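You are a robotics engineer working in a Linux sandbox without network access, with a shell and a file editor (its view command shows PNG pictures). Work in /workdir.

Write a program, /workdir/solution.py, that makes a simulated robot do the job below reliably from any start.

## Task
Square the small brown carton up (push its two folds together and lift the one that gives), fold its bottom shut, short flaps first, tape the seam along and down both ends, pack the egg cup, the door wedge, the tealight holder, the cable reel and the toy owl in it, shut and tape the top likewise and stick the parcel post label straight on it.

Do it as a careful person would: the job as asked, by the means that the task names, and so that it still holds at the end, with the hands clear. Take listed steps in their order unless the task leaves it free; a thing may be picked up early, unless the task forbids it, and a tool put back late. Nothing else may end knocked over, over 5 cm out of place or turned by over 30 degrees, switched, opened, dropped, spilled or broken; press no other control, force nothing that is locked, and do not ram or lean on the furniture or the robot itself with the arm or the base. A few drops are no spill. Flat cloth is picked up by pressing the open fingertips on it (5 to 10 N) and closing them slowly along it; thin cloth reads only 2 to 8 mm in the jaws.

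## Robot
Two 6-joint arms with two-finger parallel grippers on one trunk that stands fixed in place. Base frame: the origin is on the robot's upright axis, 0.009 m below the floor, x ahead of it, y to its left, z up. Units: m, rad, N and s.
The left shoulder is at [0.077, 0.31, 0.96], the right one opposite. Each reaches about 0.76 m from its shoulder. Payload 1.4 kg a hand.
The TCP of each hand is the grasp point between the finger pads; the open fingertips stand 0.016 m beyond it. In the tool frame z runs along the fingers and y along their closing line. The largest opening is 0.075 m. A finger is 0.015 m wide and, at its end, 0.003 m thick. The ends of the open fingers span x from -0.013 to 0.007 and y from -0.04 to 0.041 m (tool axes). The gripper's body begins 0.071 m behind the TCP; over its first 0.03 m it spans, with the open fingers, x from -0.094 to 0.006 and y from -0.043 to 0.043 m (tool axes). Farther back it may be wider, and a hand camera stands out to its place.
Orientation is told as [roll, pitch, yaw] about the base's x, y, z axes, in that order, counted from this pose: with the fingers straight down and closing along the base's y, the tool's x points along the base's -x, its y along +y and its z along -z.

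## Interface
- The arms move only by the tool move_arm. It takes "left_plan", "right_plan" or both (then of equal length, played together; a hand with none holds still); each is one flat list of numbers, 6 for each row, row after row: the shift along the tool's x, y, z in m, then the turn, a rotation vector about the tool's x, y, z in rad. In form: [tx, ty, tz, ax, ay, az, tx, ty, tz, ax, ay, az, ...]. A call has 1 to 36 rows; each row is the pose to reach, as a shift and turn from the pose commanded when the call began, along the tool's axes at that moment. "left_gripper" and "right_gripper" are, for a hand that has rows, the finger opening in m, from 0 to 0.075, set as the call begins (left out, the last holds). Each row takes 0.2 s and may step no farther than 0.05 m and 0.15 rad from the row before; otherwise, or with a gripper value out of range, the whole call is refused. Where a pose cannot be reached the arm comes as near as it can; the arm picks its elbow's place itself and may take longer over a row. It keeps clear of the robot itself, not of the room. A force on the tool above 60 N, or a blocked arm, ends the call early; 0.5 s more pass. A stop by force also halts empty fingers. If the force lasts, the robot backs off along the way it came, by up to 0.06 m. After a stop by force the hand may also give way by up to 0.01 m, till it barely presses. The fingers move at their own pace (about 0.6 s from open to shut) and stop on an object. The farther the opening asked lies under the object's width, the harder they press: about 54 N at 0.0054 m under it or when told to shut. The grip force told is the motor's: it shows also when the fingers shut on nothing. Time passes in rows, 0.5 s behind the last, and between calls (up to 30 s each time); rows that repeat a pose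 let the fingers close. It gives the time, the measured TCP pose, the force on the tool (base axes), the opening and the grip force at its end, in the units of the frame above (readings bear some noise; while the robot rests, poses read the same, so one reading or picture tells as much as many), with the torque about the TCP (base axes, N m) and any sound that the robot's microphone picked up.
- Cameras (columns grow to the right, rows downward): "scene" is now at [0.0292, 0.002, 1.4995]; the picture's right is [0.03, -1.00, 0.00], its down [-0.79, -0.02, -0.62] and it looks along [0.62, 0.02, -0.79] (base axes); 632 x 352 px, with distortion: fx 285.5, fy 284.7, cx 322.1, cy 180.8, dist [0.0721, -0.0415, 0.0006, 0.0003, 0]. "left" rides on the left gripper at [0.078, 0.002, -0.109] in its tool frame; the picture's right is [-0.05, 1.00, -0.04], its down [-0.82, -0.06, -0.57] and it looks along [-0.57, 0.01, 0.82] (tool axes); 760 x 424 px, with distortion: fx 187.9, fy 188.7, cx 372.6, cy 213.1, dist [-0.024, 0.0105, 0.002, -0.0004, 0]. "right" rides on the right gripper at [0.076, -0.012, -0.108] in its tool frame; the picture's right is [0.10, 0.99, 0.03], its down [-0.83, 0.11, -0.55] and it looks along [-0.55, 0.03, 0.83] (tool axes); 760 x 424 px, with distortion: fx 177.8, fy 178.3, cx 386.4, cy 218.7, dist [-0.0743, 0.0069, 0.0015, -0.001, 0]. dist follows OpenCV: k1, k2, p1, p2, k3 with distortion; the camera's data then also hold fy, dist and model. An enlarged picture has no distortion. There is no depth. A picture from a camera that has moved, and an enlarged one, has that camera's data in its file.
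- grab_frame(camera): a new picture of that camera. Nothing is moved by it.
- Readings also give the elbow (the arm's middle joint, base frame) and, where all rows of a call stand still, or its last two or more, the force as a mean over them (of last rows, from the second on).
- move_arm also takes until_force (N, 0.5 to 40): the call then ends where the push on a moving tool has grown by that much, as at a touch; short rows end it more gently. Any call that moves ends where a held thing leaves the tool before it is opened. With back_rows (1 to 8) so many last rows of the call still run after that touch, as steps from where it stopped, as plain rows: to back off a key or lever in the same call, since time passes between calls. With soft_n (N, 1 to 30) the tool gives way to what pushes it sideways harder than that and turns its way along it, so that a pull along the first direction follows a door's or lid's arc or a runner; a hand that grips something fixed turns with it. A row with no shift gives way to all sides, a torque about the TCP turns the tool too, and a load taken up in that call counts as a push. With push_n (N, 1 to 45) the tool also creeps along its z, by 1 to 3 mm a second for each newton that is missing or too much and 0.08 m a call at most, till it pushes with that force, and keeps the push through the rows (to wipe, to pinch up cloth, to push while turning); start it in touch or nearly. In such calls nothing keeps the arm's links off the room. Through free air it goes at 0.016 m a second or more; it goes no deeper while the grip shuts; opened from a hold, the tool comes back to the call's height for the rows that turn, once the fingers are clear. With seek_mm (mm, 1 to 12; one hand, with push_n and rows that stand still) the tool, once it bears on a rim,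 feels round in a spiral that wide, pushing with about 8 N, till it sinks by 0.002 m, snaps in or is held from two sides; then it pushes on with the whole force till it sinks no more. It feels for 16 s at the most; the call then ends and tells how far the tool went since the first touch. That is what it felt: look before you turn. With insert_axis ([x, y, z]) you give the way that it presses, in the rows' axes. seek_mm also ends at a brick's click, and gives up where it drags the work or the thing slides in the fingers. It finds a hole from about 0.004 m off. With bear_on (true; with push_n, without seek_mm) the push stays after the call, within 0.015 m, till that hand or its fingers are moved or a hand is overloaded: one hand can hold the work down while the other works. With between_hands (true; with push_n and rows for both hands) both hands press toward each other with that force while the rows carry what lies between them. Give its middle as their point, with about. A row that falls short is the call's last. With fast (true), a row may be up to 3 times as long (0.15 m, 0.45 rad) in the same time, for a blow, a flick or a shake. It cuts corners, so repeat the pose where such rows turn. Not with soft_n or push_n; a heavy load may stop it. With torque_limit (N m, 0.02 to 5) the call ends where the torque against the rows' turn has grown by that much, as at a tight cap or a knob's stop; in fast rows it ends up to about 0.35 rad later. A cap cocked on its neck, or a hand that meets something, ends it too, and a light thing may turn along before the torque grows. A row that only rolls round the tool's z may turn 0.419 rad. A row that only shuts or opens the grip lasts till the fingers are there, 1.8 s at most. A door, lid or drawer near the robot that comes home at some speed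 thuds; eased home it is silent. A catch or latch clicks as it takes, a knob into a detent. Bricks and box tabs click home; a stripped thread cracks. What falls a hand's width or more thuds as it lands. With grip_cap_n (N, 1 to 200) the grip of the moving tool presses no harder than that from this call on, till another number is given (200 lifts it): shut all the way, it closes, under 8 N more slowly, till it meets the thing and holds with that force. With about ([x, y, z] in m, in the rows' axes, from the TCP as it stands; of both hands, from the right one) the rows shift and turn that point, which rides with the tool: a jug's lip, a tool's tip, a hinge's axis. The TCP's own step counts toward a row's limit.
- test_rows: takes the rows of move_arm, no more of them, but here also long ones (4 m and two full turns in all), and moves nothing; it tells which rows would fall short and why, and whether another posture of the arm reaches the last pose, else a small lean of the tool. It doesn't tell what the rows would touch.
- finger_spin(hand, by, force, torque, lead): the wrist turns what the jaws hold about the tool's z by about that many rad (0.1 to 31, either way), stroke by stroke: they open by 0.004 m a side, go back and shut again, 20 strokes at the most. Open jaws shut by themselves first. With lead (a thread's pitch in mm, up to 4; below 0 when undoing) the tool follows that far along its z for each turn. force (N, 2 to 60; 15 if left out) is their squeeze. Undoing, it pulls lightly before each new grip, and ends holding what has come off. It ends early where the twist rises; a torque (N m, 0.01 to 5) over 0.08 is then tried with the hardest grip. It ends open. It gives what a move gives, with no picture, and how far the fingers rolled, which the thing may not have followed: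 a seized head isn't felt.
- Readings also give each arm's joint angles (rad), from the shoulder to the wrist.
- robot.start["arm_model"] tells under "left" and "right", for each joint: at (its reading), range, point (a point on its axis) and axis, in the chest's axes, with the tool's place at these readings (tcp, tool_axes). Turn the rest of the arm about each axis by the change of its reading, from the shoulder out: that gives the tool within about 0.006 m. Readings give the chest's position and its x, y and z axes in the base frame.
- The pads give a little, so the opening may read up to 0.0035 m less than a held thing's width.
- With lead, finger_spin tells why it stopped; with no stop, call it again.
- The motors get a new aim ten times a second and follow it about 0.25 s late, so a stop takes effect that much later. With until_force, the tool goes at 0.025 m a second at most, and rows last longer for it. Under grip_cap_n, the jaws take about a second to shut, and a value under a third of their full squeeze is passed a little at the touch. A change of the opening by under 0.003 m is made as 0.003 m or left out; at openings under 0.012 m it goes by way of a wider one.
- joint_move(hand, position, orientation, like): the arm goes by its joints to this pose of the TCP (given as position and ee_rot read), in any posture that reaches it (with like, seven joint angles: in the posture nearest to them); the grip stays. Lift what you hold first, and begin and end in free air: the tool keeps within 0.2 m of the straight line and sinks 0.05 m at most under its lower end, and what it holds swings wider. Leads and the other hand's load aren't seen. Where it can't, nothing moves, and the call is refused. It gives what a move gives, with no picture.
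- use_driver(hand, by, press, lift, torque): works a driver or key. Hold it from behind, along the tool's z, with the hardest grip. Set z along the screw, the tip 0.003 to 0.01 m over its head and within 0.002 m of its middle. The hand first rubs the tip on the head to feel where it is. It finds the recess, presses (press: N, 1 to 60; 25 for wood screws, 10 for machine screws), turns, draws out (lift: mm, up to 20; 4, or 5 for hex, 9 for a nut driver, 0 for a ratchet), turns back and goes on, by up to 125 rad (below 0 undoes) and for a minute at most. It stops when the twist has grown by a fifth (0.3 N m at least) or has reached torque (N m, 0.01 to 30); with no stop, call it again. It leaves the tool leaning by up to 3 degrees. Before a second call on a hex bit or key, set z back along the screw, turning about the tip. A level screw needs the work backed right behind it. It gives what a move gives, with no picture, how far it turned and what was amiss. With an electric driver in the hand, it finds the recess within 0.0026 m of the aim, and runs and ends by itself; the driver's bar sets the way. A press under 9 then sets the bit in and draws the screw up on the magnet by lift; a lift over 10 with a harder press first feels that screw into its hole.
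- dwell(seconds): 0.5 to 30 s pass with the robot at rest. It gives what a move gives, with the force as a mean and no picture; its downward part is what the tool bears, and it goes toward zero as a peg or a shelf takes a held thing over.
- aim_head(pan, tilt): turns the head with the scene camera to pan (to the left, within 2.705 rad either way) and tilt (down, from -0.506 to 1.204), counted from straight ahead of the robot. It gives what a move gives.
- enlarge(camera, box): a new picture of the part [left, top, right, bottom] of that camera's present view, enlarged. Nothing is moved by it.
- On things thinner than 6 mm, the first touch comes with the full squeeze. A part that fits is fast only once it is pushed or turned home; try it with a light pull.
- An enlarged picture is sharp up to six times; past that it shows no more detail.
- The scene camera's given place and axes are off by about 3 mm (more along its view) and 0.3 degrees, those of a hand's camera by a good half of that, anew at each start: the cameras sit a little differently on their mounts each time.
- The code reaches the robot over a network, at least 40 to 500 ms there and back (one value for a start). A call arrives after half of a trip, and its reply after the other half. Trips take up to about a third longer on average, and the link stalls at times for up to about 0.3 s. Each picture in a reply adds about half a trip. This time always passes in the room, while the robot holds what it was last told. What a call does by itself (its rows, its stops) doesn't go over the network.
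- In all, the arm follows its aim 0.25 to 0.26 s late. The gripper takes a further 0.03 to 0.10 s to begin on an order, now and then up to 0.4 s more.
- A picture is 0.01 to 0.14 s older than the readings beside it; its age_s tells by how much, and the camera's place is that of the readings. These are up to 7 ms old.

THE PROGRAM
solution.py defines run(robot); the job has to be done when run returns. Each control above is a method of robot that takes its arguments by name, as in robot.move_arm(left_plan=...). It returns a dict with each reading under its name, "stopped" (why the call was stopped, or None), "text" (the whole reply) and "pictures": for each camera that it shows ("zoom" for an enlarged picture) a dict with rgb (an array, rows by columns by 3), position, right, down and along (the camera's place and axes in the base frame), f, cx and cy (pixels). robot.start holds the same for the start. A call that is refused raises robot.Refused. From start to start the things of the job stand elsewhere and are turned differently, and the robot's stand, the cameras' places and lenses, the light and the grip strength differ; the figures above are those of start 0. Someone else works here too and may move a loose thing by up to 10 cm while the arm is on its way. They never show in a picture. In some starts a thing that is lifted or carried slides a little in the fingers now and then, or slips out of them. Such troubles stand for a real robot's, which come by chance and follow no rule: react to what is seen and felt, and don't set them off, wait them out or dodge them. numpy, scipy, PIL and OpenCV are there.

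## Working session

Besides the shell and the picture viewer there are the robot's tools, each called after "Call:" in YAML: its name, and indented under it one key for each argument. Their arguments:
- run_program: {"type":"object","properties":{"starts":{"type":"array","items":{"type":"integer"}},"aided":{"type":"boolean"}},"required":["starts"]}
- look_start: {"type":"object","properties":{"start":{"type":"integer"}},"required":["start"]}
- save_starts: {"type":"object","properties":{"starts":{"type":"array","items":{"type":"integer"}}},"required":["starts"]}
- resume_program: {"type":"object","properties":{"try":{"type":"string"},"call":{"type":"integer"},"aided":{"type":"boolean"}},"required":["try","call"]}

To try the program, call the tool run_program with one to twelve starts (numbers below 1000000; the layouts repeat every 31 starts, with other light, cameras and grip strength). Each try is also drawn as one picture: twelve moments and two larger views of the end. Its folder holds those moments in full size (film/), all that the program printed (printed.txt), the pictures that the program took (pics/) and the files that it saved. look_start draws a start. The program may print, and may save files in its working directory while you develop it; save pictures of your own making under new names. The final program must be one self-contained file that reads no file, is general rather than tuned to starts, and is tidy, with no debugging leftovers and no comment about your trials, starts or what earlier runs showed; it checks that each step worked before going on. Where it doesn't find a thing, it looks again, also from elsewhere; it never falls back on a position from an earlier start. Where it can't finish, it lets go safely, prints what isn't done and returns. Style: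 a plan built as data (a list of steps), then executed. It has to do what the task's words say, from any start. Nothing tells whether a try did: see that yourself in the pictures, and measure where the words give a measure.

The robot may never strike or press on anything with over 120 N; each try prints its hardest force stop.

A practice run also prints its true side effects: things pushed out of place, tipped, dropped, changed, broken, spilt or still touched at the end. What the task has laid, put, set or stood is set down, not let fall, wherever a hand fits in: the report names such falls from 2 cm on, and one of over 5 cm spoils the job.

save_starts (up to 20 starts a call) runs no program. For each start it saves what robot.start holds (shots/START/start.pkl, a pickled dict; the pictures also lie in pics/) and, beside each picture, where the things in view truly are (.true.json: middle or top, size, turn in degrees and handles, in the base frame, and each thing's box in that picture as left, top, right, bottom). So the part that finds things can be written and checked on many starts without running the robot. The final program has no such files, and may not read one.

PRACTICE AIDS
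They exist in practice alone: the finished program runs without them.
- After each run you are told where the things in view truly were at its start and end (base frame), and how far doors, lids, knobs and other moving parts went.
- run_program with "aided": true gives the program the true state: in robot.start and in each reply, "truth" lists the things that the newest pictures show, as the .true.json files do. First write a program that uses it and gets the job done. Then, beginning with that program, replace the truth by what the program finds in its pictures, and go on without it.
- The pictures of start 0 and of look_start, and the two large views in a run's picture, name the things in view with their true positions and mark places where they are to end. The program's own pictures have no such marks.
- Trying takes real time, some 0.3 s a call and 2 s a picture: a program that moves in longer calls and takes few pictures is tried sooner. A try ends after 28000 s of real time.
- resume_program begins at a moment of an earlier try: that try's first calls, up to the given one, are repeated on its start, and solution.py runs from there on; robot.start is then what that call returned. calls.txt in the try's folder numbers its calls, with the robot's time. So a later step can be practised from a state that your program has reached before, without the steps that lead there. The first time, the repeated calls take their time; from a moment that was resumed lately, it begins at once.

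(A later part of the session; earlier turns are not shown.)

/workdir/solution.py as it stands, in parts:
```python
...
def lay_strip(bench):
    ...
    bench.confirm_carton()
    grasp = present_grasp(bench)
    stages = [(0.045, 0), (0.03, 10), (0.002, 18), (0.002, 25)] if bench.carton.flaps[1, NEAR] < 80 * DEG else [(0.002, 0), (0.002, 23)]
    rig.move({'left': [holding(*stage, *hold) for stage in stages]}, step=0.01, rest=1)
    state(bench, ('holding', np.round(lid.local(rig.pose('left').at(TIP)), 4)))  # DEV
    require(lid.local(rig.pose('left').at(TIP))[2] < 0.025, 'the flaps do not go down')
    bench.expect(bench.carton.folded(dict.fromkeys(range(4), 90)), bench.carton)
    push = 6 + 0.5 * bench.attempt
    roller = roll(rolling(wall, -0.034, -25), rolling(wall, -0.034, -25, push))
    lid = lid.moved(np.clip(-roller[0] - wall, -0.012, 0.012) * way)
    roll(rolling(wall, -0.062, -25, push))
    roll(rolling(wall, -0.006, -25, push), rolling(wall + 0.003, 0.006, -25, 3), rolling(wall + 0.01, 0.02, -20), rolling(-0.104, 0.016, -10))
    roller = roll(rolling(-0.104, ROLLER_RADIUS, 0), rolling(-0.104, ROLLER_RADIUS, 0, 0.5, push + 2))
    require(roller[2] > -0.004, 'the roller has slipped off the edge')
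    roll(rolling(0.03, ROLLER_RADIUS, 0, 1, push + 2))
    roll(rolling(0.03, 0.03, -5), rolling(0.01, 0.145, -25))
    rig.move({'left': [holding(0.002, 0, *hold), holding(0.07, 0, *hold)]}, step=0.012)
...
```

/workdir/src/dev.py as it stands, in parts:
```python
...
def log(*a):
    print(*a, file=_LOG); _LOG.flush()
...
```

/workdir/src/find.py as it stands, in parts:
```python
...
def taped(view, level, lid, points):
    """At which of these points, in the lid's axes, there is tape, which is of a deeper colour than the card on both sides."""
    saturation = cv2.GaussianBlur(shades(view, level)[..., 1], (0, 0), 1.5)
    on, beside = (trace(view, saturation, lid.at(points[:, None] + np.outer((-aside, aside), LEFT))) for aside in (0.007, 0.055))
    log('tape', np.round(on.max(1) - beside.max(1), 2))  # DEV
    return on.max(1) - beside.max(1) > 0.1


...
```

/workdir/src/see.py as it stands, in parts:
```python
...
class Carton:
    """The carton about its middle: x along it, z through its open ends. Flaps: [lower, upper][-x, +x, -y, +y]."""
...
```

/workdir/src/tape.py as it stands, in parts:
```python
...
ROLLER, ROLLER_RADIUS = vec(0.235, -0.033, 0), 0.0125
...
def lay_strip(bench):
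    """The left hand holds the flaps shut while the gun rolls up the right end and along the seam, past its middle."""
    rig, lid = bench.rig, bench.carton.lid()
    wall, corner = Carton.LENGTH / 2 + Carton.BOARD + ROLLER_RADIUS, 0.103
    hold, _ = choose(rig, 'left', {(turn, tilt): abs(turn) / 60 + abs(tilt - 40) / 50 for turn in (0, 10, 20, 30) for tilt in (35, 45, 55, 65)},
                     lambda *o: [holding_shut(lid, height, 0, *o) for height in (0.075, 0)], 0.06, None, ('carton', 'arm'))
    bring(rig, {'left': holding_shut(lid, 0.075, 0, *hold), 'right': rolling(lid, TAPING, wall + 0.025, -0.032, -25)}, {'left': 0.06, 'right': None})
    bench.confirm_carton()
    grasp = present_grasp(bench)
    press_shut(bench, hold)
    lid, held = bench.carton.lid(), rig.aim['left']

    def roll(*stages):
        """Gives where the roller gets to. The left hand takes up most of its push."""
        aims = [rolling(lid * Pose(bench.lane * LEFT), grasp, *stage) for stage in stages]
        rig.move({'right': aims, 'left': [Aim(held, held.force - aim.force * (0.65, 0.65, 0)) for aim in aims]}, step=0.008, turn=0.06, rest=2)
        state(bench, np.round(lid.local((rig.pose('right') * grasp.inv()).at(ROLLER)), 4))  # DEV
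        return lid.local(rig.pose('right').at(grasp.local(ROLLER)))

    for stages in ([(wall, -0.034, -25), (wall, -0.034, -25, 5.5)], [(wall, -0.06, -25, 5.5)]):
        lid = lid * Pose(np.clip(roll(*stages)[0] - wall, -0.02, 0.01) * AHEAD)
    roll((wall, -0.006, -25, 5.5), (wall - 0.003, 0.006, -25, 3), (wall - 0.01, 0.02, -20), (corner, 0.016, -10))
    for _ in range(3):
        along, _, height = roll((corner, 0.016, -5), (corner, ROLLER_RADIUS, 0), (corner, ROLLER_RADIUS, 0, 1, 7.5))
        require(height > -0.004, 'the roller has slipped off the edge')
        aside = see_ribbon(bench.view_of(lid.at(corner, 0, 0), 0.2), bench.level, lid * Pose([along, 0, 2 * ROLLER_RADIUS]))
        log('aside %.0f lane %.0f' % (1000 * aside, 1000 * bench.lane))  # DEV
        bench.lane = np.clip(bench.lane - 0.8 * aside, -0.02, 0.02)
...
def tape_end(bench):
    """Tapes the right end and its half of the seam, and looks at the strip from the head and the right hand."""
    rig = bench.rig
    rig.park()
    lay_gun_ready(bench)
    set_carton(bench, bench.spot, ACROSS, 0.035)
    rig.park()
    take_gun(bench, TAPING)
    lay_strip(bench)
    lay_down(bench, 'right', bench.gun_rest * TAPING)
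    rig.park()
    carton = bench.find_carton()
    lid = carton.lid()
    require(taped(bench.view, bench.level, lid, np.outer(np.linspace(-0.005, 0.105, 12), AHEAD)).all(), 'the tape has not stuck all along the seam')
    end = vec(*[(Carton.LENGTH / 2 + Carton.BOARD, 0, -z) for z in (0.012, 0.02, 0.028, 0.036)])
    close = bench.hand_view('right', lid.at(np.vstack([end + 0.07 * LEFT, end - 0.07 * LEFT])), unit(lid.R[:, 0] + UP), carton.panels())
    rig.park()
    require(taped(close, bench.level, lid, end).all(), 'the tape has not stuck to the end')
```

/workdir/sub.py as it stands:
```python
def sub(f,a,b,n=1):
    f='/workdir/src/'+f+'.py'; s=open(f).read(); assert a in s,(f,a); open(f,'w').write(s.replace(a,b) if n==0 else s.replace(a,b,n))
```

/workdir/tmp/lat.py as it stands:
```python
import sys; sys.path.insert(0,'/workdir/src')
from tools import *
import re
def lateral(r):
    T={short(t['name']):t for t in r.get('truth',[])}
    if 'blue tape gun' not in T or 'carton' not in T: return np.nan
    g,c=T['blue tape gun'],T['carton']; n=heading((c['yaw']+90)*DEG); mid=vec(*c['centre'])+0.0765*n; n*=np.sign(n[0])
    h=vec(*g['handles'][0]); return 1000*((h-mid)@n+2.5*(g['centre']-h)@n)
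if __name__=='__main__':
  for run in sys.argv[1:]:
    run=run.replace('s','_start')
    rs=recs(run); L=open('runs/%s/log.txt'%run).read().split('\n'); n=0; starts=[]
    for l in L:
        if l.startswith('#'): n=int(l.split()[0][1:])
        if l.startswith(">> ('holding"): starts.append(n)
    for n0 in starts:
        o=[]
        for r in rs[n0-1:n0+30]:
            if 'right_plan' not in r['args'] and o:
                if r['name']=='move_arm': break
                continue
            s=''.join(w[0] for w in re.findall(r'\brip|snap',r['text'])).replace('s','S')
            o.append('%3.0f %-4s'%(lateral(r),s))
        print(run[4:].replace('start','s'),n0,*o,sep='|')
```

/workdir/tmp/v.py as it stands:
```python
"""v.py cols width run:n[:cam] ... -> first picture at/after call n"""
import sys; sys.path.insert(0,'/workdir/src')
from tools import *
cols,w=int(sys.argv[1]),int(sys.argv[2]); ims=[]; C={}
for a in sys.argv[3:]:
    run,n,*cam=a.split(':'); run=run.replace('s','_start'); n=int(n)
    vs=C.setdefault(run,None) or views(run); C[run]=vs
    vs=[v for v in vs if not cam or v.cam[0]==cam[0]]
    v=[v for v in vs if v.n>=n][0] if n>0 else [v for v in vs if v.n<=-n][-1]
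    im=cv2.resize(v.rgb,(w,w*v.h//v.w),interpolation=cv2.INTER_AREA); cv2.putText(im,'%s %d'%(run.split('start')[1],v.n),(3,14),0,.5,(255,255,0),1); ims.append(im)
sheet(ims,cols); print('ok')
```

View /workdir/tmp/a.png

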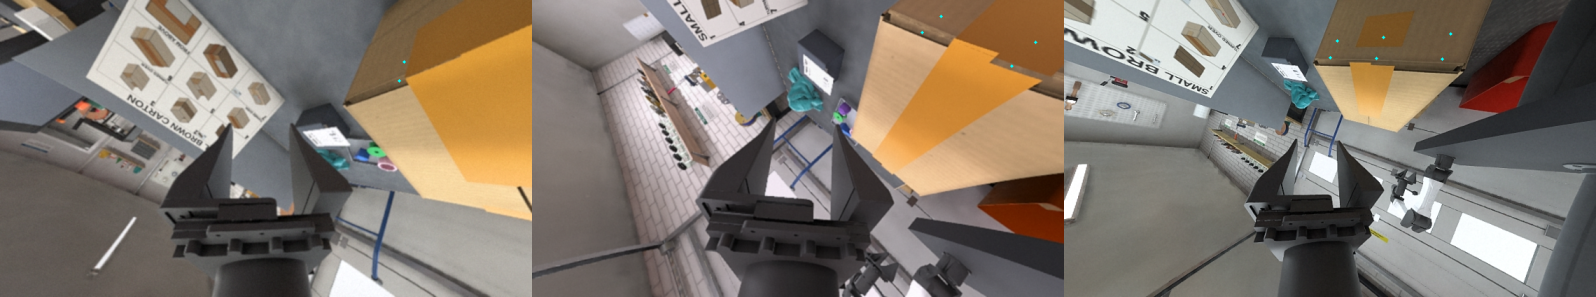

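```bash
cd /workdir && cat > tmp/e.py <<'E'
from sub import sub
sub('find','''    log('tape', np.round(on.max(1) - beside.max(1), 2))  # DEV
    return on.max(1) - beside.max(1) > 0.1''','''    log('tape', np.round(on.max(1) - np.median(beside.max(1)), 2))  # DEV
    return on.max(1) > np.median(beside.max(1)) + 0.1''')
sub('tape','(0.012, 0.02, 0.028, 0.036)','(0.013, 0.021, 0.029, 0.037)')
s=open('src/tape.py').read().replace('-25, 5.5)','-25, push)').replace('1, 7.5)','1, push + 1.5)').replace("wall, corner = Carton.LENGTH / 2 + Carton.BOARD + ROLLER_RADIUS, 0.103","wall, corner, push = Carton.LENGTH / 2 + Carton.BOARD + ROLLER_RADIUS, 0.103, 6.5")
open('src/tape.py','w').write(s)
E
PYTHONPATH=. python3 tmp/e.py; sed -n '/stand the carton bottom up attempt 0/,/attempt 2/p' runs/064_start9/log.txt | cut -c1-330 | grep -v '^carton\|^  true'
```

```text
===== stand the carton bottom up attempt 0 call 105 t 320.9 cpu 10
choose lead right [25, 80, 10, 1] 2.93
#106 move_arm t=330.1 {'right_gripper': 0.05}
     r [0.2621 -0.2778 0.9115 | -64.2 7.6 74.8] F[-0.6, 1.5, 0.2] w0.0504
#107 move_arm t=330.9 
     r [0.2633 -0.2748 0.9126 | -64.7 6.0 75.3] F[0.3, -1.0, 1.2] w0.0504
     !! right hand out of reach, approached as far as the arm can: row 1 (row 1: the arm would meet the robot's body; short by 0.003 m and 0.035 rad)
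XXXXX the move was stopped: out of reach call 107
#108 enlarge t=None {'camera': 'scene', 'box': [248, 104, 476, 231]}
>>  [-0.3 -0.   0.5] [-0.   0.1  0. ] [0.402, -0.28, 0.735] -95.0 0 bbf:0 btf:0 bw:87 fbf:0 ftf:0? lbf:0 ltf:0? lw:92 rbf:0 rtf:0 rw:92
#109 move_arm t=332.9 
     r [0.2551 -0.2752 0.9356 | -64.4 6.7 75.2] F[1.1, -0.2, 0.0] w0.0504
     !! right hand out of reach, approached as far as the arm can: row 5 (row 5: the arm would meet the robot's body; short by 0.006 m and 0.0 rad)
XXXXX the move was stopped: out of reach call 109
#110 enlarge t=None {'camera': 'scene', 'box': [248, 104, 476, 231]}
>>  [-0.3 -0.   0.5] [0.  0.1 0.1] [0.402, -0.28, 0.735] -95.0 0 bbf:0 btf:0 bw:87 fbf:0 ftf:0? lbf:0 ltf:0? lw:92 rbf:0 rtf:0? rw:92
#111 move_arm t=335.7 
     r [0.2368 -0.2715 1.0138 | -64.1 6.4 75.2] F[0.2, -1.6, 0.1] w0.0504
#112 move_arm t=343.1 
     r [0.0999 -0.5201 0.9975 | 0.5 0.2 -74.0] F[-1.1, 0.1, -0.7] w0.0504
#113 enlarge t=None {'camera': 'scene', 'box': [234, 96, 489, 238]}
===== stand the carton bottom up attempt 2 call 113 t 343.1 cpu 11
```

```bash
cd /workdir && sed -n '/^class Arm/,$p' src/kin.py
```

```text
class Arm:
    """An arm's kinematics. Its joints: swivel, shoulder, elbow, wrist pitch, wrist yaw and roll."""
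    LINKS = np.array([[0.02, 0, 0], [0, 0, 0.264], [0.245, 0, 0.06], [0, 0, -0.074], [0, 0, 0], [-0.044, 0, -0.1663]])
    SHAFTS = (2, 1, 1, 1, 0, 2)
    ZERO = vec(0, 0, 1, 1, 0, 0) * math.pi / 2
    LOW = vec(-2.5, -1.536, 0.035, -1.536, -1.536, -2.059)
    HIGH = vec(2.5, 2.059, 3.054, 1.536, 1.536, 2.059)
    STIFFNESS = vec(80, 80, 80, 10, 10, 10)
    FRICTION = vec(0.3, 1.2, 0.8, 0.05, 0.07, 0.04)
    WAYS = unit([way for way in itertools.product((-1, 0, 1), repeat=3) if any(way)])
    # balls (x, y, z, radius) that cover a finger and the rest of the hand, in the tool's axes
    FINGER = np.array([[0, .002, .011, .006], [-.004, .003, -.001, .009], [-.001, .006, -.018, .010],
                       [-.018, .005, -.014, .010], [-.005, .009, -.036, .013], [-.033, .008, -.03, .012],
                       [-.008, .014, -.058, .016], [-.048, .012, -.048, .014], [-.072, .014, -.066, .016]])
    HAND = np.array([[x, y, -.088, .02] for x in (-.008, -.043, -.078) for y in (-.027, 0, .027)] +
                    [[-.044, 0, -.12, .032], [-.044, 0, -.166, .045], [.015, 0, -.125, .012],
                     [.045, 0, -.125, .012], [.085, 0, -.122, .028]])
    # among all the balls: the camera and what is held, those at the shoulder and those from there to past the elbow
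    OUTRIGGERS, SHOULDER, UPPER = slice(31, -9), slice(-9, -7), slice(-9, -2)

    def __init__(self, hand):
        self.side = 1 if hand == 'right' else -1
        self.shift = np.zeros(3)

    @property
    def base(self):
        return vec(0.06, -0.3 * self.side, 0.96) + self.shift

    def joints(self, reading):
        s = self.side
        return vec(s * reading[0], reading[1], reading[3], reading[4], s * (math.pi / 2 - reading[5]), -s * reading[6])

    def chain(self, q):
        """The tool's place and axes, and each joint's place and shaft; q may be an array of postures."""
        q = np.asarray(q, float) - self.ZERO
        p, R = self.base + np.zeros(q.shape[:-1] + (3,)), np.eye(3)
        points, shafts = [], []
        for i, shaft in enumerate(self.SHAFTS):
            R = R @ spins(shaft, q[..., i])
            points.append(p)
            shafts.append(R[..., shaft])
            p = p + R @ self.LINKS[i]
        return p, R @ R_DOWN, np.stack(points, -2), np.stack(shafts, -2)

    def forward(self, q):
        return Pose(*self.chain(q)[:2])

    def inverse(self, poses):
        """The postures for a list of poses, and the room (rad) that each has to the arm's limits."""
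        return self.solve(np.array([pose.p for pose in poses]), np.array([pose.R for pose in poses]))

    def solve(self, p, R):
        R = R @ R_DOWN
        wrist = p - R @ self.LINKS[5] - self.base
        swivel = np.arctan2(wrist[:, 1], wrist[:, 0])
        M = spins(2, -swivel) @ R
        pitch = wrap(np.arctan2(M[:, 0, 2], M[:, 2, 2]) + 1.0) - 1.0
        link = -self.LINKS[3, 2]
        out = norm(wrist[:, :2]) - self.LINKS[0, 0] + link * np.sin(pitch)
        up = wrist[:, 2] + link * np.cos(pitch)
        upper, fore = self.LINKS[1, 2], norm(self.LINKS[2])
        cosine = (out ** 2 + up ** 2 - upper ** 2 - fore ** 2) / (2 * upper * fore)
        bend = np.arccos(np.clip(cosine, -1, 1))
        shoulder = np.arctan2(out, up) - np.arctan2(fore * np.sin(bend), upper + fore * np.cos(bend))
        elbow = bend + math.atan2(self.LINKS[2, 2], self.LINKS[2, 0])
        q = np.column_stack([swivel, shoulder, elbow, pitch + math.pi - shoulder - elbow,
                             -np.arcsin(np.clip(M[:, 1, 2], -1, 1)), np.arctan2(M[:, 1, 0], M[:, 1, 1])])
        stretch = 8 * (upper + fore - np.hypot(out, up))
        return q, np.minimum(np.minimum(q - self.LOW, self.HIGH - q).min(1), stretch)

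    def reachable(self, pose):
        """The pose itself or, if it is just out of reach, the same place with the tool turned as little as need be."""
        for angle in np.arange(0, 25, 1.5) * DEG:
            R = Rotation.from_rotvec(angle * self.WAYS).as_matrix() @ pose.R
            slack = self.solve(pose.p, R)[1]
            if slack.max() > 0:
                return Pose(pose.p, R[slack.argmax()])
        raise Failed('the %s arm cannot reach there' % HANDS[self.side > 0])

    def torques(self, q, force, point):
        """What the joints must give for the tool to exert this force at a point given in its own axes."""
        p, R, points, shafts = self.chain(q)
        at = p + np.einsum('...ij,...j->...i', R, point)
        return np.einsum('...ji,...i->...j', np.cross(shafts, at[..., None, :] - points), force)

    def balls(self, q, opening, held=None):
        """Middles and radii of balls that cover the fingers (first), the hand, what it holds and the links."""
        p, R, points, _ = self.chain(q)
        finger = self.FINGER + [0, opening / 2, 0, 0]
        local = np.vstack([finger, finger * [1, -1, 1, 1], self.HAND] + ([] if held is None else [held]))
        middles = [p[..., None, :] + np.einsum('...ij,kj->...ki', R, local[:, :3])]
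        for joint, shares in ((1, (0.0, 0.25, 0.5, 0.75, 1.0)), (2, (0.25, 0.5, 0.75, 1.0))):
            a, b = points[..., joint, None, :], points[..., joint + 1, None, :]
            middles.append(a + vec(*shares)[:, None] * (b - a))
        return np.concatenate(middles, -2), np.r_[local[:, 3], .055, .05, .045, .045, .06, .065, .05, .04, .045]
```

```bash
cd /workdir && cat src/square.py; for s in 0 2 5 7 8 9 10 11 14 16; do echo $s $(grep -h "^squaring" runs/064_start$s/log.txt | head -1| cut -c1-90) $(grep -h "choose lead" runs/064_start$s/log.txt | cut -c13- | head -3); done
```

```text
from handle import *  # LOCAL

# ---------------------------------------------------------------- squaring the carton up
# Poses here are told from the lying carton's left fold on the table, with x toward the right fold; angles are in degrees.

FORK = 0.05


def left_fold(bench):
    carton = bench.carton
    return level_pose(*carton.wall(FAR).p[:2], bench.level, bearing(carton.pose.R[:, 0])) * Pose(-Carton.LENGTH / 2 * AHEAD)


def right_fold(angle):
    return Carton.LENGTH * AHEAD + Carton.WIDTH * leaning(AHEAD, (90 + angle) * DEG)


def lying(fold, angle):
    return Carton(flat_carton(*fold.at(right_fold(angle) / 2), bearing(fold.R[:, 0])).pose, angle * DEG).resting(fold.p[2])


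def anvil(slant, tilt):
    """The left fingertips, on the table against the left fold."""
    way = heading(slant * DEG)
    return fingertips(vec(-0.003 - 0.007 * abs(way[1]), 0, 0.002), leaning(way, tilt * DEG), np.cross(way, UP))


def lifter(slant, tilt, angle=2):
    """The right fingertips against the right fold."""
    way = -heading(-slant * DEG)
    return fingertips(right_fold(angle) + (0.003 + 0.005 * abs(way[1]) + angle * 3e-5) * AHEAD, leaning(way, (tilt + angle / 10) * DEG), np.cross(UP, way))


def fork(slant, angle):
    """The open right fingers astride the raised fold."""
    inward, half = leaning(-AHEAD, (90 - angle / 2) * DEG), angle / 2 * DEG
    point = right_fold(angle) + Carton.BOARD * UP + (FORK / 2 * math.cos(half) - Carton.BOARD) / math.sin(half) * inward
    return fingertips(point, inward + math.tan(slant * DEG) * LEFT, -LEFT)


def squaring_place(bench):
    """Where the left fold should lie for both hands to have room and the carton to be stood up afterwards."""
    now, boxes = left_fold(bench), [box for name in ('feeder', 'tray', 'leaflet') for box in bench.rig.obstacles[name]]
    sheet = [(u, v, 0.01) for u in np.linspace(0, 0.37, 9) for v in np.linspace(-0.127, 0.127, 6)]
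    folds = [now] + [level_pose(x, y, bench.level, yaw * DEG) for x in np.arange(0.35, 0.55, 0.015)
                     for y in np.arange(-0.26, 0.07, 0.015) for yaw in (-104, -97, -90, -83, -76)]

    def unfit(fold):
        inset = bench.table.local(fold.at([(0, 0, 0), right_fold(0)]))
        room = min(box.distance(fold.at(sheet)).min() for box in boxes)
        return (8 * shortfall(room, 0.02) + 3 * shortfall(inset[:, 0].min(), 0.1) + 4 * shortfall(inset[1, 1] - 0.25, 0.17)
                + 3 * shortfall(fold.at(0.11, 0, 0)[0] - 0.36, 0.08) + abs(bearing(fold.R[:, 0]) - ACROSS)
                + norm(fold.p - now.p) + 0.25 * (fold is not now))

    costs = vec(*map(unfit, folds))
    for hand, pose, slants in zip(HANDS, (anvil, lifter), ((0, 18), (10, 35))):
        costs += rate(bench.rig, hand, {(fold, slant): slant / 100 for fold in folds for slant in slants},
                      lambda fold, slant: [fold * pose(slant, 36).moved(x * AHEAD) for x in (-0.015, 0.015)],
                      0, None, ('carton', 'arm', 'table', 'tape gun')).reshape(-1, 2).min(1)
    log('squaring', now, folds[costs.argmin()], '%.2f' % costs.min())  # DEV
    return folds[costs.argmin()]


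def touch_folds(bench, fold, poses):
    """Sets the fingertips down beside the folds; at the flat carton, they then slide in along the table."""
    rig, inward = bench.rig, {'left': 0.012 * AHEAD, 'right': -0.012 * AHEAD}
    beside, against = ({h: fold * poses[h].moved(way * inward[h]) for h in HANDS} for way in (-1, 1))
    bring(rig, {h: beside[h].moved(0.04 * UP) for h in HANDS}, {'left': 0.0, 'right': 0.01})
    bench.confirm_carton()
    sliding = {h: [beside[h], Aim(beside[h], -2.2 * UP), Aim(against[h], -2.2 * UP)] for h in HANDS}
    rig.move(sliding if bench.carton.corner < 10 * DEG else beside, step=0.008, rest=1)
    return beside


def slide(bench, goal):
    """Slides the flat carton over the table between the fingertips."""
    rig, fold, poses = bench.rig, left_fold(bench), {}
    for hand, pose in zip(HANDS, (anvil, lifter)):
        options = {(slant, tilt): abs(slant) / 100 + abs(tilt - 30) / 100 for slant in range(-30, 91, 10) for tilt in range(10, 46, 5)}
        poses[hand] = pose(*choose(rig, hand, options, lambda *o: [end * pose(*o).moved(x * AHEAD) for end in (fold, goal) for x in (-0.012, 0.012)],
                                   0.01, None, ('carton', 'arm', 'table'))[0])
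    beside, carried = touch_folds(bench, fold, poses), goal * fold.inv()
    bench.expect(lying(goal, 2))
    holds = {h: (fold * poses[h]).moved((rig.pose(h).p[2] - rig.aim[h].p[2] + 0.001) * UP) for h in HANDS}
    rig.move({h: [Aim(holds[h], force * fold.R[:, 0])] * 3 + [Aim(carried * holds[h], force * goal.R[:, 0])]
              for h, force in zip(HANDS, (5, -5))}, step=0.008, turn=0.04, rest=2)
    state(bench, [np.round((rig.pose(h).p - rig.aim[h].p) * 1000) for h in HANDS])  # DEV
    rig.move({h: [carried * beside[h], carried * beside[h].moved(0.05 * UP)] for h in HANDS}, step=0.012)
    rig.park()
    bench.find_carton()


def square_up(bench):
    """Pushes the folds together, lifts the right one, and holds the walls bent past square so that they stay square."""
    rig, goal, ignore = bench.rig, bench.squaring_place, ('carton', 'arm', 'table')
    for slack in (0.012, 0.025):
        fold = left_fold(bench)
        if bench.carton.corner < 10 * DEG and (norm(fold.p - goal.p) > slack or fold.angle_to(goal) > 7 * slack):
            slide(bench, goal)
    fold, corner = left_fold(bench), bench.carton.corner / DEG
    along = fold.R[:, 0]
    left, _ = choose(rig, 'left', {(slant, tilt): slant / 100 + abs(tilt - 40) / 40 for slant in range(0, 41, 5) for tilt in (30, 35, 40, 45, 50)},
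                     lambda *o: [fold * anvil(*o).moved(-0.012 * AHEAD), fold * anvil(*o)], 0, [lying(fold, 92).panels(), ()], ignore)
    right, _ = choose(rig, 'right', {(slant, 35): abs(slant) / 100 for slant in range(-30, 61, 10)},
                      lambda *o: [fold * lifter(*o).moved(0.012 * AHEAD)] + [fold * lifter(*o, angle) for angle in (45, 85)], 0.01, None, ignore)
    (slant,), _ = choose(rig, 'right', {(slant,): slant / 50 for slant in range(0, 31, 5)},
                         lambda slant: [fold * fork(slant, angle) for angle in (90, 135)], FORK, None, ignore)
    stop = fold * anvil(*left)

    def play(lefts, rights, leeway=0.03):
        rig.move({'left': lefts, 'right': rights}, step=0.01, rest=2)
        state(bench, [np.round((rig.pose(h).p - rig.aim[h].p) * 1000) for h in HANDS])  # DEV
        require(max(norm(rig.pose(h).p - rig.aim[h].p) for h in HANDS) < leeway, 'a fingertip has slipped off its fold')

    def push(*stages):
        play([Aim(stop, 0.8 * force * along - (9 if angle < 60 else 4) * UP) for angle, force in stages],
             [Aim(fold * lifter(*right, angle), -force * along) for angle, force in stages])

    def bearing_down(*stages):
        return [Aim(fold * fork(slant, angle), -across * along - down * UP) for angle, across, down in stages]

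    touch_folds(bench, fold, {'left': anvil(*left), 'right': lifter(*right, corner)})
    bench.expect(lying(fold, 92), bench.carton, lying(fold, 25), lying(fold, 55))
    if corner < 10:
        play(Aim(stop, 6 * along - 9 * UP), Aim(fold * lifter(*right), -7 * along - 3 * UP))
        push((6, 10), (10, 13), (12, 17 + 2 * bench.attempt))
        push((20, 13), (30, 9))
        push((40, 6), (50, 4), (60, 3))
    push(*[(angle, 2.5) for angle in np.linspace(corner if corner >= 10 else 60, 86, 5)])
    rig.grip('right', FORK, 2)
    play([rig.aim['left']] * 2 + [stop.back(0.09), stop.back(0.09).moved(-0.08 * along)],
         bearing_down((90, 2.5, 1), (99, 2, 10), (108, 0, 10), (116, 0, 8)), 0.05)
    play(rig.aim['left'], bearing_down((123, 0, 7), (130, 0, 6), (137, 0, 6)), 0.04)
    rig.wait(90)
    state(bench, 'held')  # DEV
    rig.move({'right': bearing_down((125, 0, 4), (112, 0, 2), (100, 0, 0)) + [fold * fork(slant, 95).back(0.06)]}, step=0.01)
    rig.park()
    require(abs(bench.find_carton().corner / DEG - 94) < 8 + 2 * bench.attempt, 'the carton is not square')
0 squaring [0.5099 -0.0311 0.7460 | 180.0 0.0 97.8] [0.4700 -0.0800 0.7460 | 180.0 0.0 90.0] right [25, 60, 0, 1] 0.55 right [0.02, -20.0, 1.0] 1.07 right [0.02, 20.0, -1.0] 0.97
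2 squaring [0.3891 0.0183 0.7389 | 180.0 0.0 112.2] [0.4400 0.0250 0.7389 | 180.0 0.0 90.0] right [25, 70, 0, 1] 0.45 right [0.02, -20.0, 1.0] 1.02 right [0.02, 20.0, -1.0] 0.93
5 squaring [0.4585 0.0311 0.7475 | -180.0 0.0 105.0] [0.4700 0.0250 0.7475 | 180.0 0.0 90.0] right [25, 65, 0, 1] 0.54 right [0, -30, 1] 1.88 right [0.02, 30.0, -1.0] 2.33
7 squaring [0.4689 -0.0919 0.7346 | 180.0 0.0 60.4] [0.4250 -0.0800 0.7346 | 180.0 0.0 90.0] right [25, 70, 0, 1] 0.46 right [1, 20, -1] 0.22 right [1, 20, -1] 0.27
8 squaring [0.4478 -0.0919 0.7480 | 180.0 0.0 90.7] [0.4400 -0.1100 0.7480 | 180.0 0.0 90.0] right [25, 65, 0, 1] 0.53 right [1, 20, -1] 0.21 right [0.02, -20.0, 1.0] 1.05
9 squaring [0.3553 -0.1715 0.7427 | 180.0 0.0 102.4] [0.4250 -0.2150 0.7427 | -180.0 0.0 83. right [25, 80, 10, 1] 2.93 right [25, 65, 10, 1] 3.25 right [25, 80, 10, 1] 3.09
10 squaring [0.4141 -0.1601 0.7377 | 180.0 0.0 75.3] [0.4550 -0.0650 0.7377 | -180.0 0.0 83.0 right [25, 70, 0, 1] 0.45 right [1, 20, -1] 0.21 right [0.02, -20.0, 1.0] 1.01
11 squaring [0.4852 0.0382 0.7289 | -180.0 0.0 78.5] [0.4850 0.0250 0.7289 | 180.0 0.0 90.0] right [25, 70, 0, 1] 0.45 right [0, -20, 1] 0.97 right [0.04, 20.0, -1.0] 1.70
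14 squaring [0.4289 -0.1930 0.7398 | 180.0 0.0 110.6] [0.4100 -0.1400 0.7398 | 180.0 0.0 90.0 right [25, 70, 20, 1] 0.92 right [1, 20, -1] 0.25 right [0.02, -10.0, 1.0] 0.77
16 squaring [0.4876 -0.1188 0.7404 | 180.0 0.0 100.6] [0.4550 -0.1100 0.7404 | 180.0 0.0 90.0 right [12, 70, 0, 1] 0.50 right [1, 20, -1] 0.28 right [0, -20, 1] 1.10
```

```bash
cd /workdir && ls && wc -l src/*.py && cat mk && cat dry
```

```text
dry
exp
lg
mk
mont.py
old
pics
runs
shots
solution.py
src
start0
sub.py
tmp
zs
   207 src/bench.py
    44 src/carry.py
   110 src/dev.py
    56 src/fake.py
   380 src/find.py
   115 src/fold.py
   182 src/handle.py
     1 src/head.py
   248 src/kin.py
   106 src/label.py
    72 src/main.py
   129 src/pack.py
   263 src/rig.py
   201 src/see.py
   138 src/square.py
   199 src/tape.py
    78 src/tools.py
   138 src/touch.py
  2667 total
#!/usr/bin/env python3
"""mk [final] [STOP=n] [FAILS=n] [SOFT=a,b] [RESUME=run:call] [EXTRA=exp/x.py] -> solution.py"""
import sys,re
o=dict(a.split('=',1) for a in sys.argv[1:] if '=' in a); final='final' in sys.argv
parts=['head','kin','rig','see','find','touch','bench']+([] if final else ['dev'])+['handle','square','fold','carry','tape','pack','label','main']
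out=[]
for n in parts:
    out.append(''.join(l for l in open(f'/workdir/src/{n}.py') if '# LOCAL' not in l and not(final and '# DEV' in l)).strip('\n')+'\n')
s=out[0]+'\n\n'.join(out[1:])
if not final:
    r=o.get('RESUME'); r=r and (r.split(':')[0],int(r.split(':')[1]))
    if r: s=s.replace('Bench(Rig(robot))','Bench(type("R",(),dict(robot=robot)))')
    s+='\nSTOP,FAILS,SOFT,RESUME=%s,%s,%r,%r\n'%(o.get('STOP',99),o.get('FAILS',99),[x for x in o.get('SOFT','').split(',') if x],r)
    s+='_run=run\ndef run(robot):\n    try: _run(robot)\n    except SystemExit: pass\n    except Exception:\n        import traceback; log(traceback.format_exc()); print("CRASH")\n    robot.aim_head(pan=2.6,tilt=-.5)\n'
    if 'EXTRA' in o: s+=open(o['EXTRA']).read()
open('/workdir/solution.py','w').write(s); compile(s,'solution.py','exec')
#!/bin/bash
# [LIM=steer limit CL=choice limit] dry [starts]: kinematic dry runs of solution.py; lists costly choices and failures
export OMP_NUM_THREADS=1 OPENBLAS_NUM_THREADS=1
S=${@:-$(seq 0 30)}
echo $S | tr ' ' '\n' | xargs -P2 -I{} sh -c 'rm -f /workdir/tmp/fake{}/log.txt; python3 /workdir/src/fake.py {} 2>&1 | tail -4 | cut -c1-150 > /workdir/tmp/dry{}.txt'
python3 - $S <<'P'
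import sys,re,os
for s in sys.argv[1:]:
    last=open(f'tmp/dry{s}.txt').read().strip().split('\n')[-1]; out=[]; step=''
    if 'no data' in last: continue
    for l in open(f'tmp/fake{s}/log.txt'):
        l=re.sub(r'np.float64|\| -?180.0 -?0.0','',l.strip()); l=re.sub(r'(\.\d\d)\d+',r'\1',l); l=re.sub(r' +',' ',l)
        m=re.match(r'choose (?!grip_for).*?\] ([\d.]+)|squaring.* ([\d.]+)$|label plan \(+([\d.]+)',l)
        if l.startswith('====='): step=' '.join(l.split()[1:5])
        elif m and float(m.group(m.lastindex))>float(os.environ.get('CL',1.5)): out.append(l.replace('choose ',''))
        elif l.startswith('steer') and float(l.split()[1])>float(os.environ.get('LIM',20)) or re.search('^XXXXX|Error|^SOFT',l): out.append(step+': '+l)
    print(last.split(' sim')[0] if not out and ' sim' in last else last,*[chr(10)+'  '+o[:150] for o in list(dict.fromkeys(out))[:6]])
P
```

```bash
cd /workdir && cat src/tape.py
```

```text
from carry import *  # LOCAL

# ---------------------------------------------------------------- taping

ROLLER, ROLLER_RADIUS = vec(0.235, -0.033, 0), 0.0125


def carrying(lean, roll=0, side=-1):
    """The hand on the gun's handle, with its camera toward the roller (side 1) or away from it."""
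    return Pose([0.037 + 0.007 * side, 0, -0.006 * abs(math.cos(roll * DEG))], rot(AHEAD, roll * DEG) @ axes(leaning(AHEAD, lean * DEG), side * AHEAD))


TAPING = carrying(5, 0, 1)


def take_gun(bench, grasp):
    take_up(bench, 'right', 'tape gun', bench.find_gun, lambda gun: gun * grasp, 0.032 if abs(grasp.R[2, 1]) > 0.7 else 0.023, 200)


def gun_grasps(rig, gun):
    """The cost and best grasp for each way of holding the gun; the hand may come rolled, as the handle settles square in the jaws."""
    options = {(lean, face + roll, side): abs(lean - 10) / 100 + abs(roll) / 25
               for lean in range(-35, 46, 10) for face, most in ((0, 32), (90, 22), (180, 32), (270, 22))
               for side in (1, -1) for roll in np.linspace(-most, most, 9)}
    costs = rate(rig, 'right', options, lambda *o: [before(gun * carrying(*o), gap) for gap in (0, 0.07)], 0.05,
                 [gun_boxes(gun)[1:] + rig.obstacles['table']] * 2, ('tape gun', 'table', 'arm')).reshape(-1, 9)
    return costs.min(1), [list(options)[9 * k + best] for k, best in enumerate(costs.argmin(1))]


def gun_stops(bench):
    """Free places for the gun, at any turn and on any side on which it lies firmly."""
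    for yaw, lying in itertools.product(np.arange(12) * 30 * DEG, GUN_SIDES[:3]):
        gun = level_pose(*-0.07 * heading(yaw), yaw) * lying
        spot = bench.free_spot(vec(0.42, -0.52), 0.06, 0.13, ['tape gun'], gun.at(GUN_BALLS[::2, :3]))
        yield gun.moved(vec(*spot, bench.level))


def lies_at(gun, place):
    return norm(gun.p - place.p) < 0.025 and gun.angle_to(place) < 10 * DEG


def move_gun(bench, place):
    """Lays the gun at this place; where one grasp does not suit both ends, it is laid down and taken anew on the way."""
    rig = bench.rig
    for _ in range(5):
        if lies_at(bench.find_gun(), place):
            return
        stops, rated = [], []
        for more in ([bench.gun, place], gun_stops(bench)):
            stops += more
            rated += [gun_grasps(rig, stop) for stop in stops[len(rated):]]
            costs = np.array([cost for cost, _ in rated])
            legs = (costs[:, None] + costs).min(-1) + 2
            if legs[0, 1] < 5.5:
                break
        onward = np.where(np.arange(len(stops)) == 1, 0, np.minimum(legs[:, 1], (legs + legs[:, 1]).min(1)))
        stop = 1 + (legs[0] + onward)[1:].argmin()
        hold = (costs[0] + costs[stop]).argmin()
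        log('choose move_gun', stop, stops[stop], vec(*rated[0][1][hold]), vec(*rated[stop][1][hold]).tolist(), '%.2f' % (legs[0, stop] - 3), np.round([costs[0, hold], legs[0, 1], onward[stop]], 1))  # DEV
        take_gun(bench, carrying(*rated[0][1][hold]))
        lay_down(bench, 'right', stops[stop] * carrying(*rated[stop][1][hold]))
        bench.gun = stops[stop]  # DEV
        rig.park()
    raise Failed('the tape gun does not stay where it is laid')


def gun_place(bench, grasps, left_limit):
    """A place for the gun, right of this limit, where the hand can take it in these grasps; gives its cost too."""
    def place(x, y, yaw):
        return level_pose(x, y, bench.level + GUN_HEIGHT, yaw * DEG)

    def unfit(gun):
        inset = bench.table.local(gun.at([(0.057, 0, 0), (0.129, 0.0265, 0), (0.15, 0, 0)]))[:, :2].min()
        leftmost = max(box.corners()[:, 1].max() for box in gun_boxes(gun))
        return 20 * shortfall(inset, 0.075) + 10 * shortfall(left_limit - leftmost, 0.09) + abs(bearing(gun.R[:, 0]) + 2) / 10

    options = itertools.product(np.arange(0.28, 0.6, 0.02), np.arange(-0.76, -0.48, 0.02), range(-130, -40, 8))
    best, cost = choose(bench.rig, 'right', {option: unfit(place(*option)) for option in options},
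                        lambda *o: [(place(*o) * grasp).moved(z * UP) for grasp in grasps for z in (0, 0.07)],
                        0.05, None, ('tape gun', 'table', 'carton', 'arm'))
    return place(*best), cost


def lay_gun_aside(bench):
    """Clears the flat carton's right fold, if possible with the gun lying ready for taping."""
    bench.squaring_place = squaring_place(bench)
    limit = min(fold.at(right_fold(0))[1] for fold in (left_fold(bench), bench.squaring_place))
    place, cost = gun_place(bench, [TAPING, carrying(15)], limit)
    bench.gun_rest = place if cost < 1.5 else None
    move_gun(bench, bench.gun_rest or gun_place(bench, [carrying(25)], limit)[0])


def lay_gun_ready(bench):
    bench.gun_rest = bench.gun_rest or gun_place(bench, [TAPING, carrying(15)], bench.packing_spot[1] - 0.12)[0]
    move_gun(bench, bench.gun_rest)


def put_gun_back(bench):
    rig = bench.rig
    rig.obstacles['its place'] = gun_boxes(bench.gun_home)
    spot = bench.free_spot(bench.carton.pose.p, 0.16, 0.11, ['carton'])
    del rig.obstacles['its place']
    set_carton(bench, spot, bearing(bench.carton.pose.R[:, 0]))
    rig.park()
    move_gun(bench, bench.gun_home)


def present_grasp(bench):
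    """How the gun sits in the jaws. If it has swung far, the table is to straighten it as it is laid back."""
    bench.confirm_load('right')
    hand = bench.rig.pose('right')
    grasp = see_grasp(bench.rig.look('right'), bench.view_of(hand.at(0.13, 0, 0), 0.42), bench.level, hand, TAPING)
    bench.hold('right', 'tape gun', bench.gun * grasp)
    bench.taken['right'] = bench.gun * Pose(grasp.p, TAPING.toward(grasp, 0.4).R)
    require(grasp.angle_to(TAPING) < 10 * DEG and norm(grasp.p - TAPING.p) < 0.018, 'the tape gun has slid in the hand')
    return grasp


def holding_shut(lid, height, force, turn, tilt):
    """The left hand with a fingertip on each long flap."""
    toward = rot(UP, turn * DEG) @ lid.R[:, 0]
    return Aim(fingertips(lid.at(-0.068, 0, height), leaning(toward, tilt * DEG), -toward), -force * UP)


def rolling(lid, grasp, along, height, lean, push=0.0, press=0.0):
    """The right hand with the roller's axle at this place over the seam. The wrist's play draws it aside as it presses."""
    way, across = -lid.R[:, 0], lid.R[:, 1]
    x = rot(-across, lean * DEG) @ -UP
    R = np.column_stack([x, np.cross(x, across), -across])
    gun = Pose(lid.at(along, 0.003 + press / 1000, height) - R @ ROLLER, R)
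    return Aim(gun * grasp, push * way - press * UP, grasp.local(ROLLER))


def press_shut(bench, hold):
    """Presses the flaps down and sees where that leaves the carton."""
    rig, carton, lid = bench.rig, bench.carton, bench.carton.lid()
    stages = [(0.045, 0), (0.03, 10), (0.002, 18), (0.002, 25)] if carton.flaps[1, NEAR] < 80 * DEG else [(0.002, 0), (0.002, 23)]
    rig.move({'left': [holding_shut(lid, *stage, *hold) for stage in stages]}, step=0.01, rest=1)
    state(bench, ('holding', np.round(lid.local(rig.pose('left').at(TIP)), 4)))  # DEV
    require(lid.local(rig.pose('left').at(TIP))[2] < 0.025, 'the flaps do not go down')
    shut = carton.folded(dict.fromkeys(range(4), 90))
    seen, share = fit_carton(bench.view_of(shut.pose.p, 0.42), bench.level, shut)
    log('held', np.round(lid.local(seen.lid().at([(-.11, 0, 0), (.11, 0, 0)])).ravel() * 1000), '%.2f' % share)  # DEV
    bench.expect(shut.at(seen.pose) if share > 0.4 else shut, carton)


def lay_strip(bench):
    """The left hand holds the flaps shut while the gun rolls up the right end and along the seam, past its middle."""
    rig, lid = bench.rig, bench.carton.lid()
    wall, corner, push = Carton.LENGTH / 2 + Carton.BOARD + ROLLER_RADIUS, 0.103, 6.5
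    hold, _ = choose(rig, 'left', {(turn, tilt): abs(turn) / 60 + abs(tilt - 40) / 50 for turn in (0, 10, 20, 30) for tilt in (35, 45, 55, 65)},
                     lambda *o: [holding_shut(lid, height, 0, *o) for height in (0.075, 0)], 0.06, None, ('carton', 'arm'))
    bring(rig, {'left': holding_shut(lid, 0.075, 0, *hold), 'right': rolling(lid, TAPING, wall + 0.025, -0.032, -25)}, {'left': 0.06, 'right': None})
    bench.confirm_carton()
    grasp = present_grasp(bench)
    press_shut(bench, hold)
    lid, held = bench.carton.lid(), rig.aim['left']

    def roll(*stages):
        """Gives where the roller gets to. The left hand takes up most of its push."""
        aims = [rolling(lid * Pose(bench.lane * LEFT), grasp, *stage) for stage in stages]
        rig.move({'right': aims, 'left': [Aim(held, held.force - aim.force * (0.65, 0.65, 0)) for aim in aims]}, step=0.008, turn=0.06, rest=2)
        state(bench, np.round(lid.local((rig.pose('right') * grasp.inv()).at(ROLLER)), 4))  # DEV
        return lid.local(rig.pose('right').at(grasp.local(ROLLER)))

    for stages in ([(wall, -0.034, -25), (wall, -0.034, -25, push)], [(wall, -0.06, -25, push)]):
        lid = lid * Pose(np.clip(roll(*stages)[0] - wall, -0.02, 0.01) * AHEAD)
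    roll((wall, -0.006, -25, push), (wall - 0.003, 0.006, -25, 3), (wall - 0.01, 0.02, -20), (corner, 0.016, -10))
    for _ in range(3):
        along, _, height = roll((corner, 0.016, -5), (corner, ROLLER_RADIUS, 0), (corner, ROLLER_RADIUS, 0, 1, push + 1.5))
        require(height > -0.004, 'the roller has slipped off the edge')
        aside = see_ribbon(bench.view_of(lid.at(corner, 0, 0), 0.2), bench.level, lid * Pose([along, 0, 2 * ROLLER_RADIUS]))
        log('aside %.0f lane %.0f' % (1000 * aside, 1000 * bench.lane))  # DEV
        bench.lane = np.clip(bench.lane - 0.8 * aside, -0.02, 0.02)
        if abs(aside) < 0.006:
            break
    roll((-0.03, ROLLER_RADIUS, 0, 1, push + 1.5))
    roll((-0.03, 0.03, -5), (-0.01, 0.145, -25))
    rig.move({'left': [eased(held), eased(held, 0.07)]}, step=0.012)


def tape_end(bench):
    """Tapes the right end and its half of the seam, and looks at the strip from the head and the right hand."""
    rig = bench.rig
    rig.park()
    lay_gun_ready(bench)
    set_carton(bench, bench.spot, ACROSS, 0.035)
    rig.park()
    take_gun(bench, TAPING)
    lay_strip(bench)
    lay_down(bench, 'right', bench.gun_rest * TAPING)
    rig.park()
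    carton = bench.find_carton()
    lid = carton.lid()
    require(taped(bench.view, bench.level, lid, np.outer(np.linspace(-0.005, 0.105, 12), AHEAD)).all(), 'the tape has not stuck all along the seam')
    end = vec(*[(Carton.LENGTH / 2 + Carton.BOARD, 0, -z) for z in (0.013, 0.021, 0.029, 0.037)])
    close = bench.hand_view('right', lid.at(np.vstack([end + 0.07 * LEFT, end - 0.07 * LEFT])), unit(lid.R[:, 0] + UP), carton.panels())
    rig.park()
    require(taped(close, bench.level, lid, end).all(), 'the tape has not stuck to the end')
```

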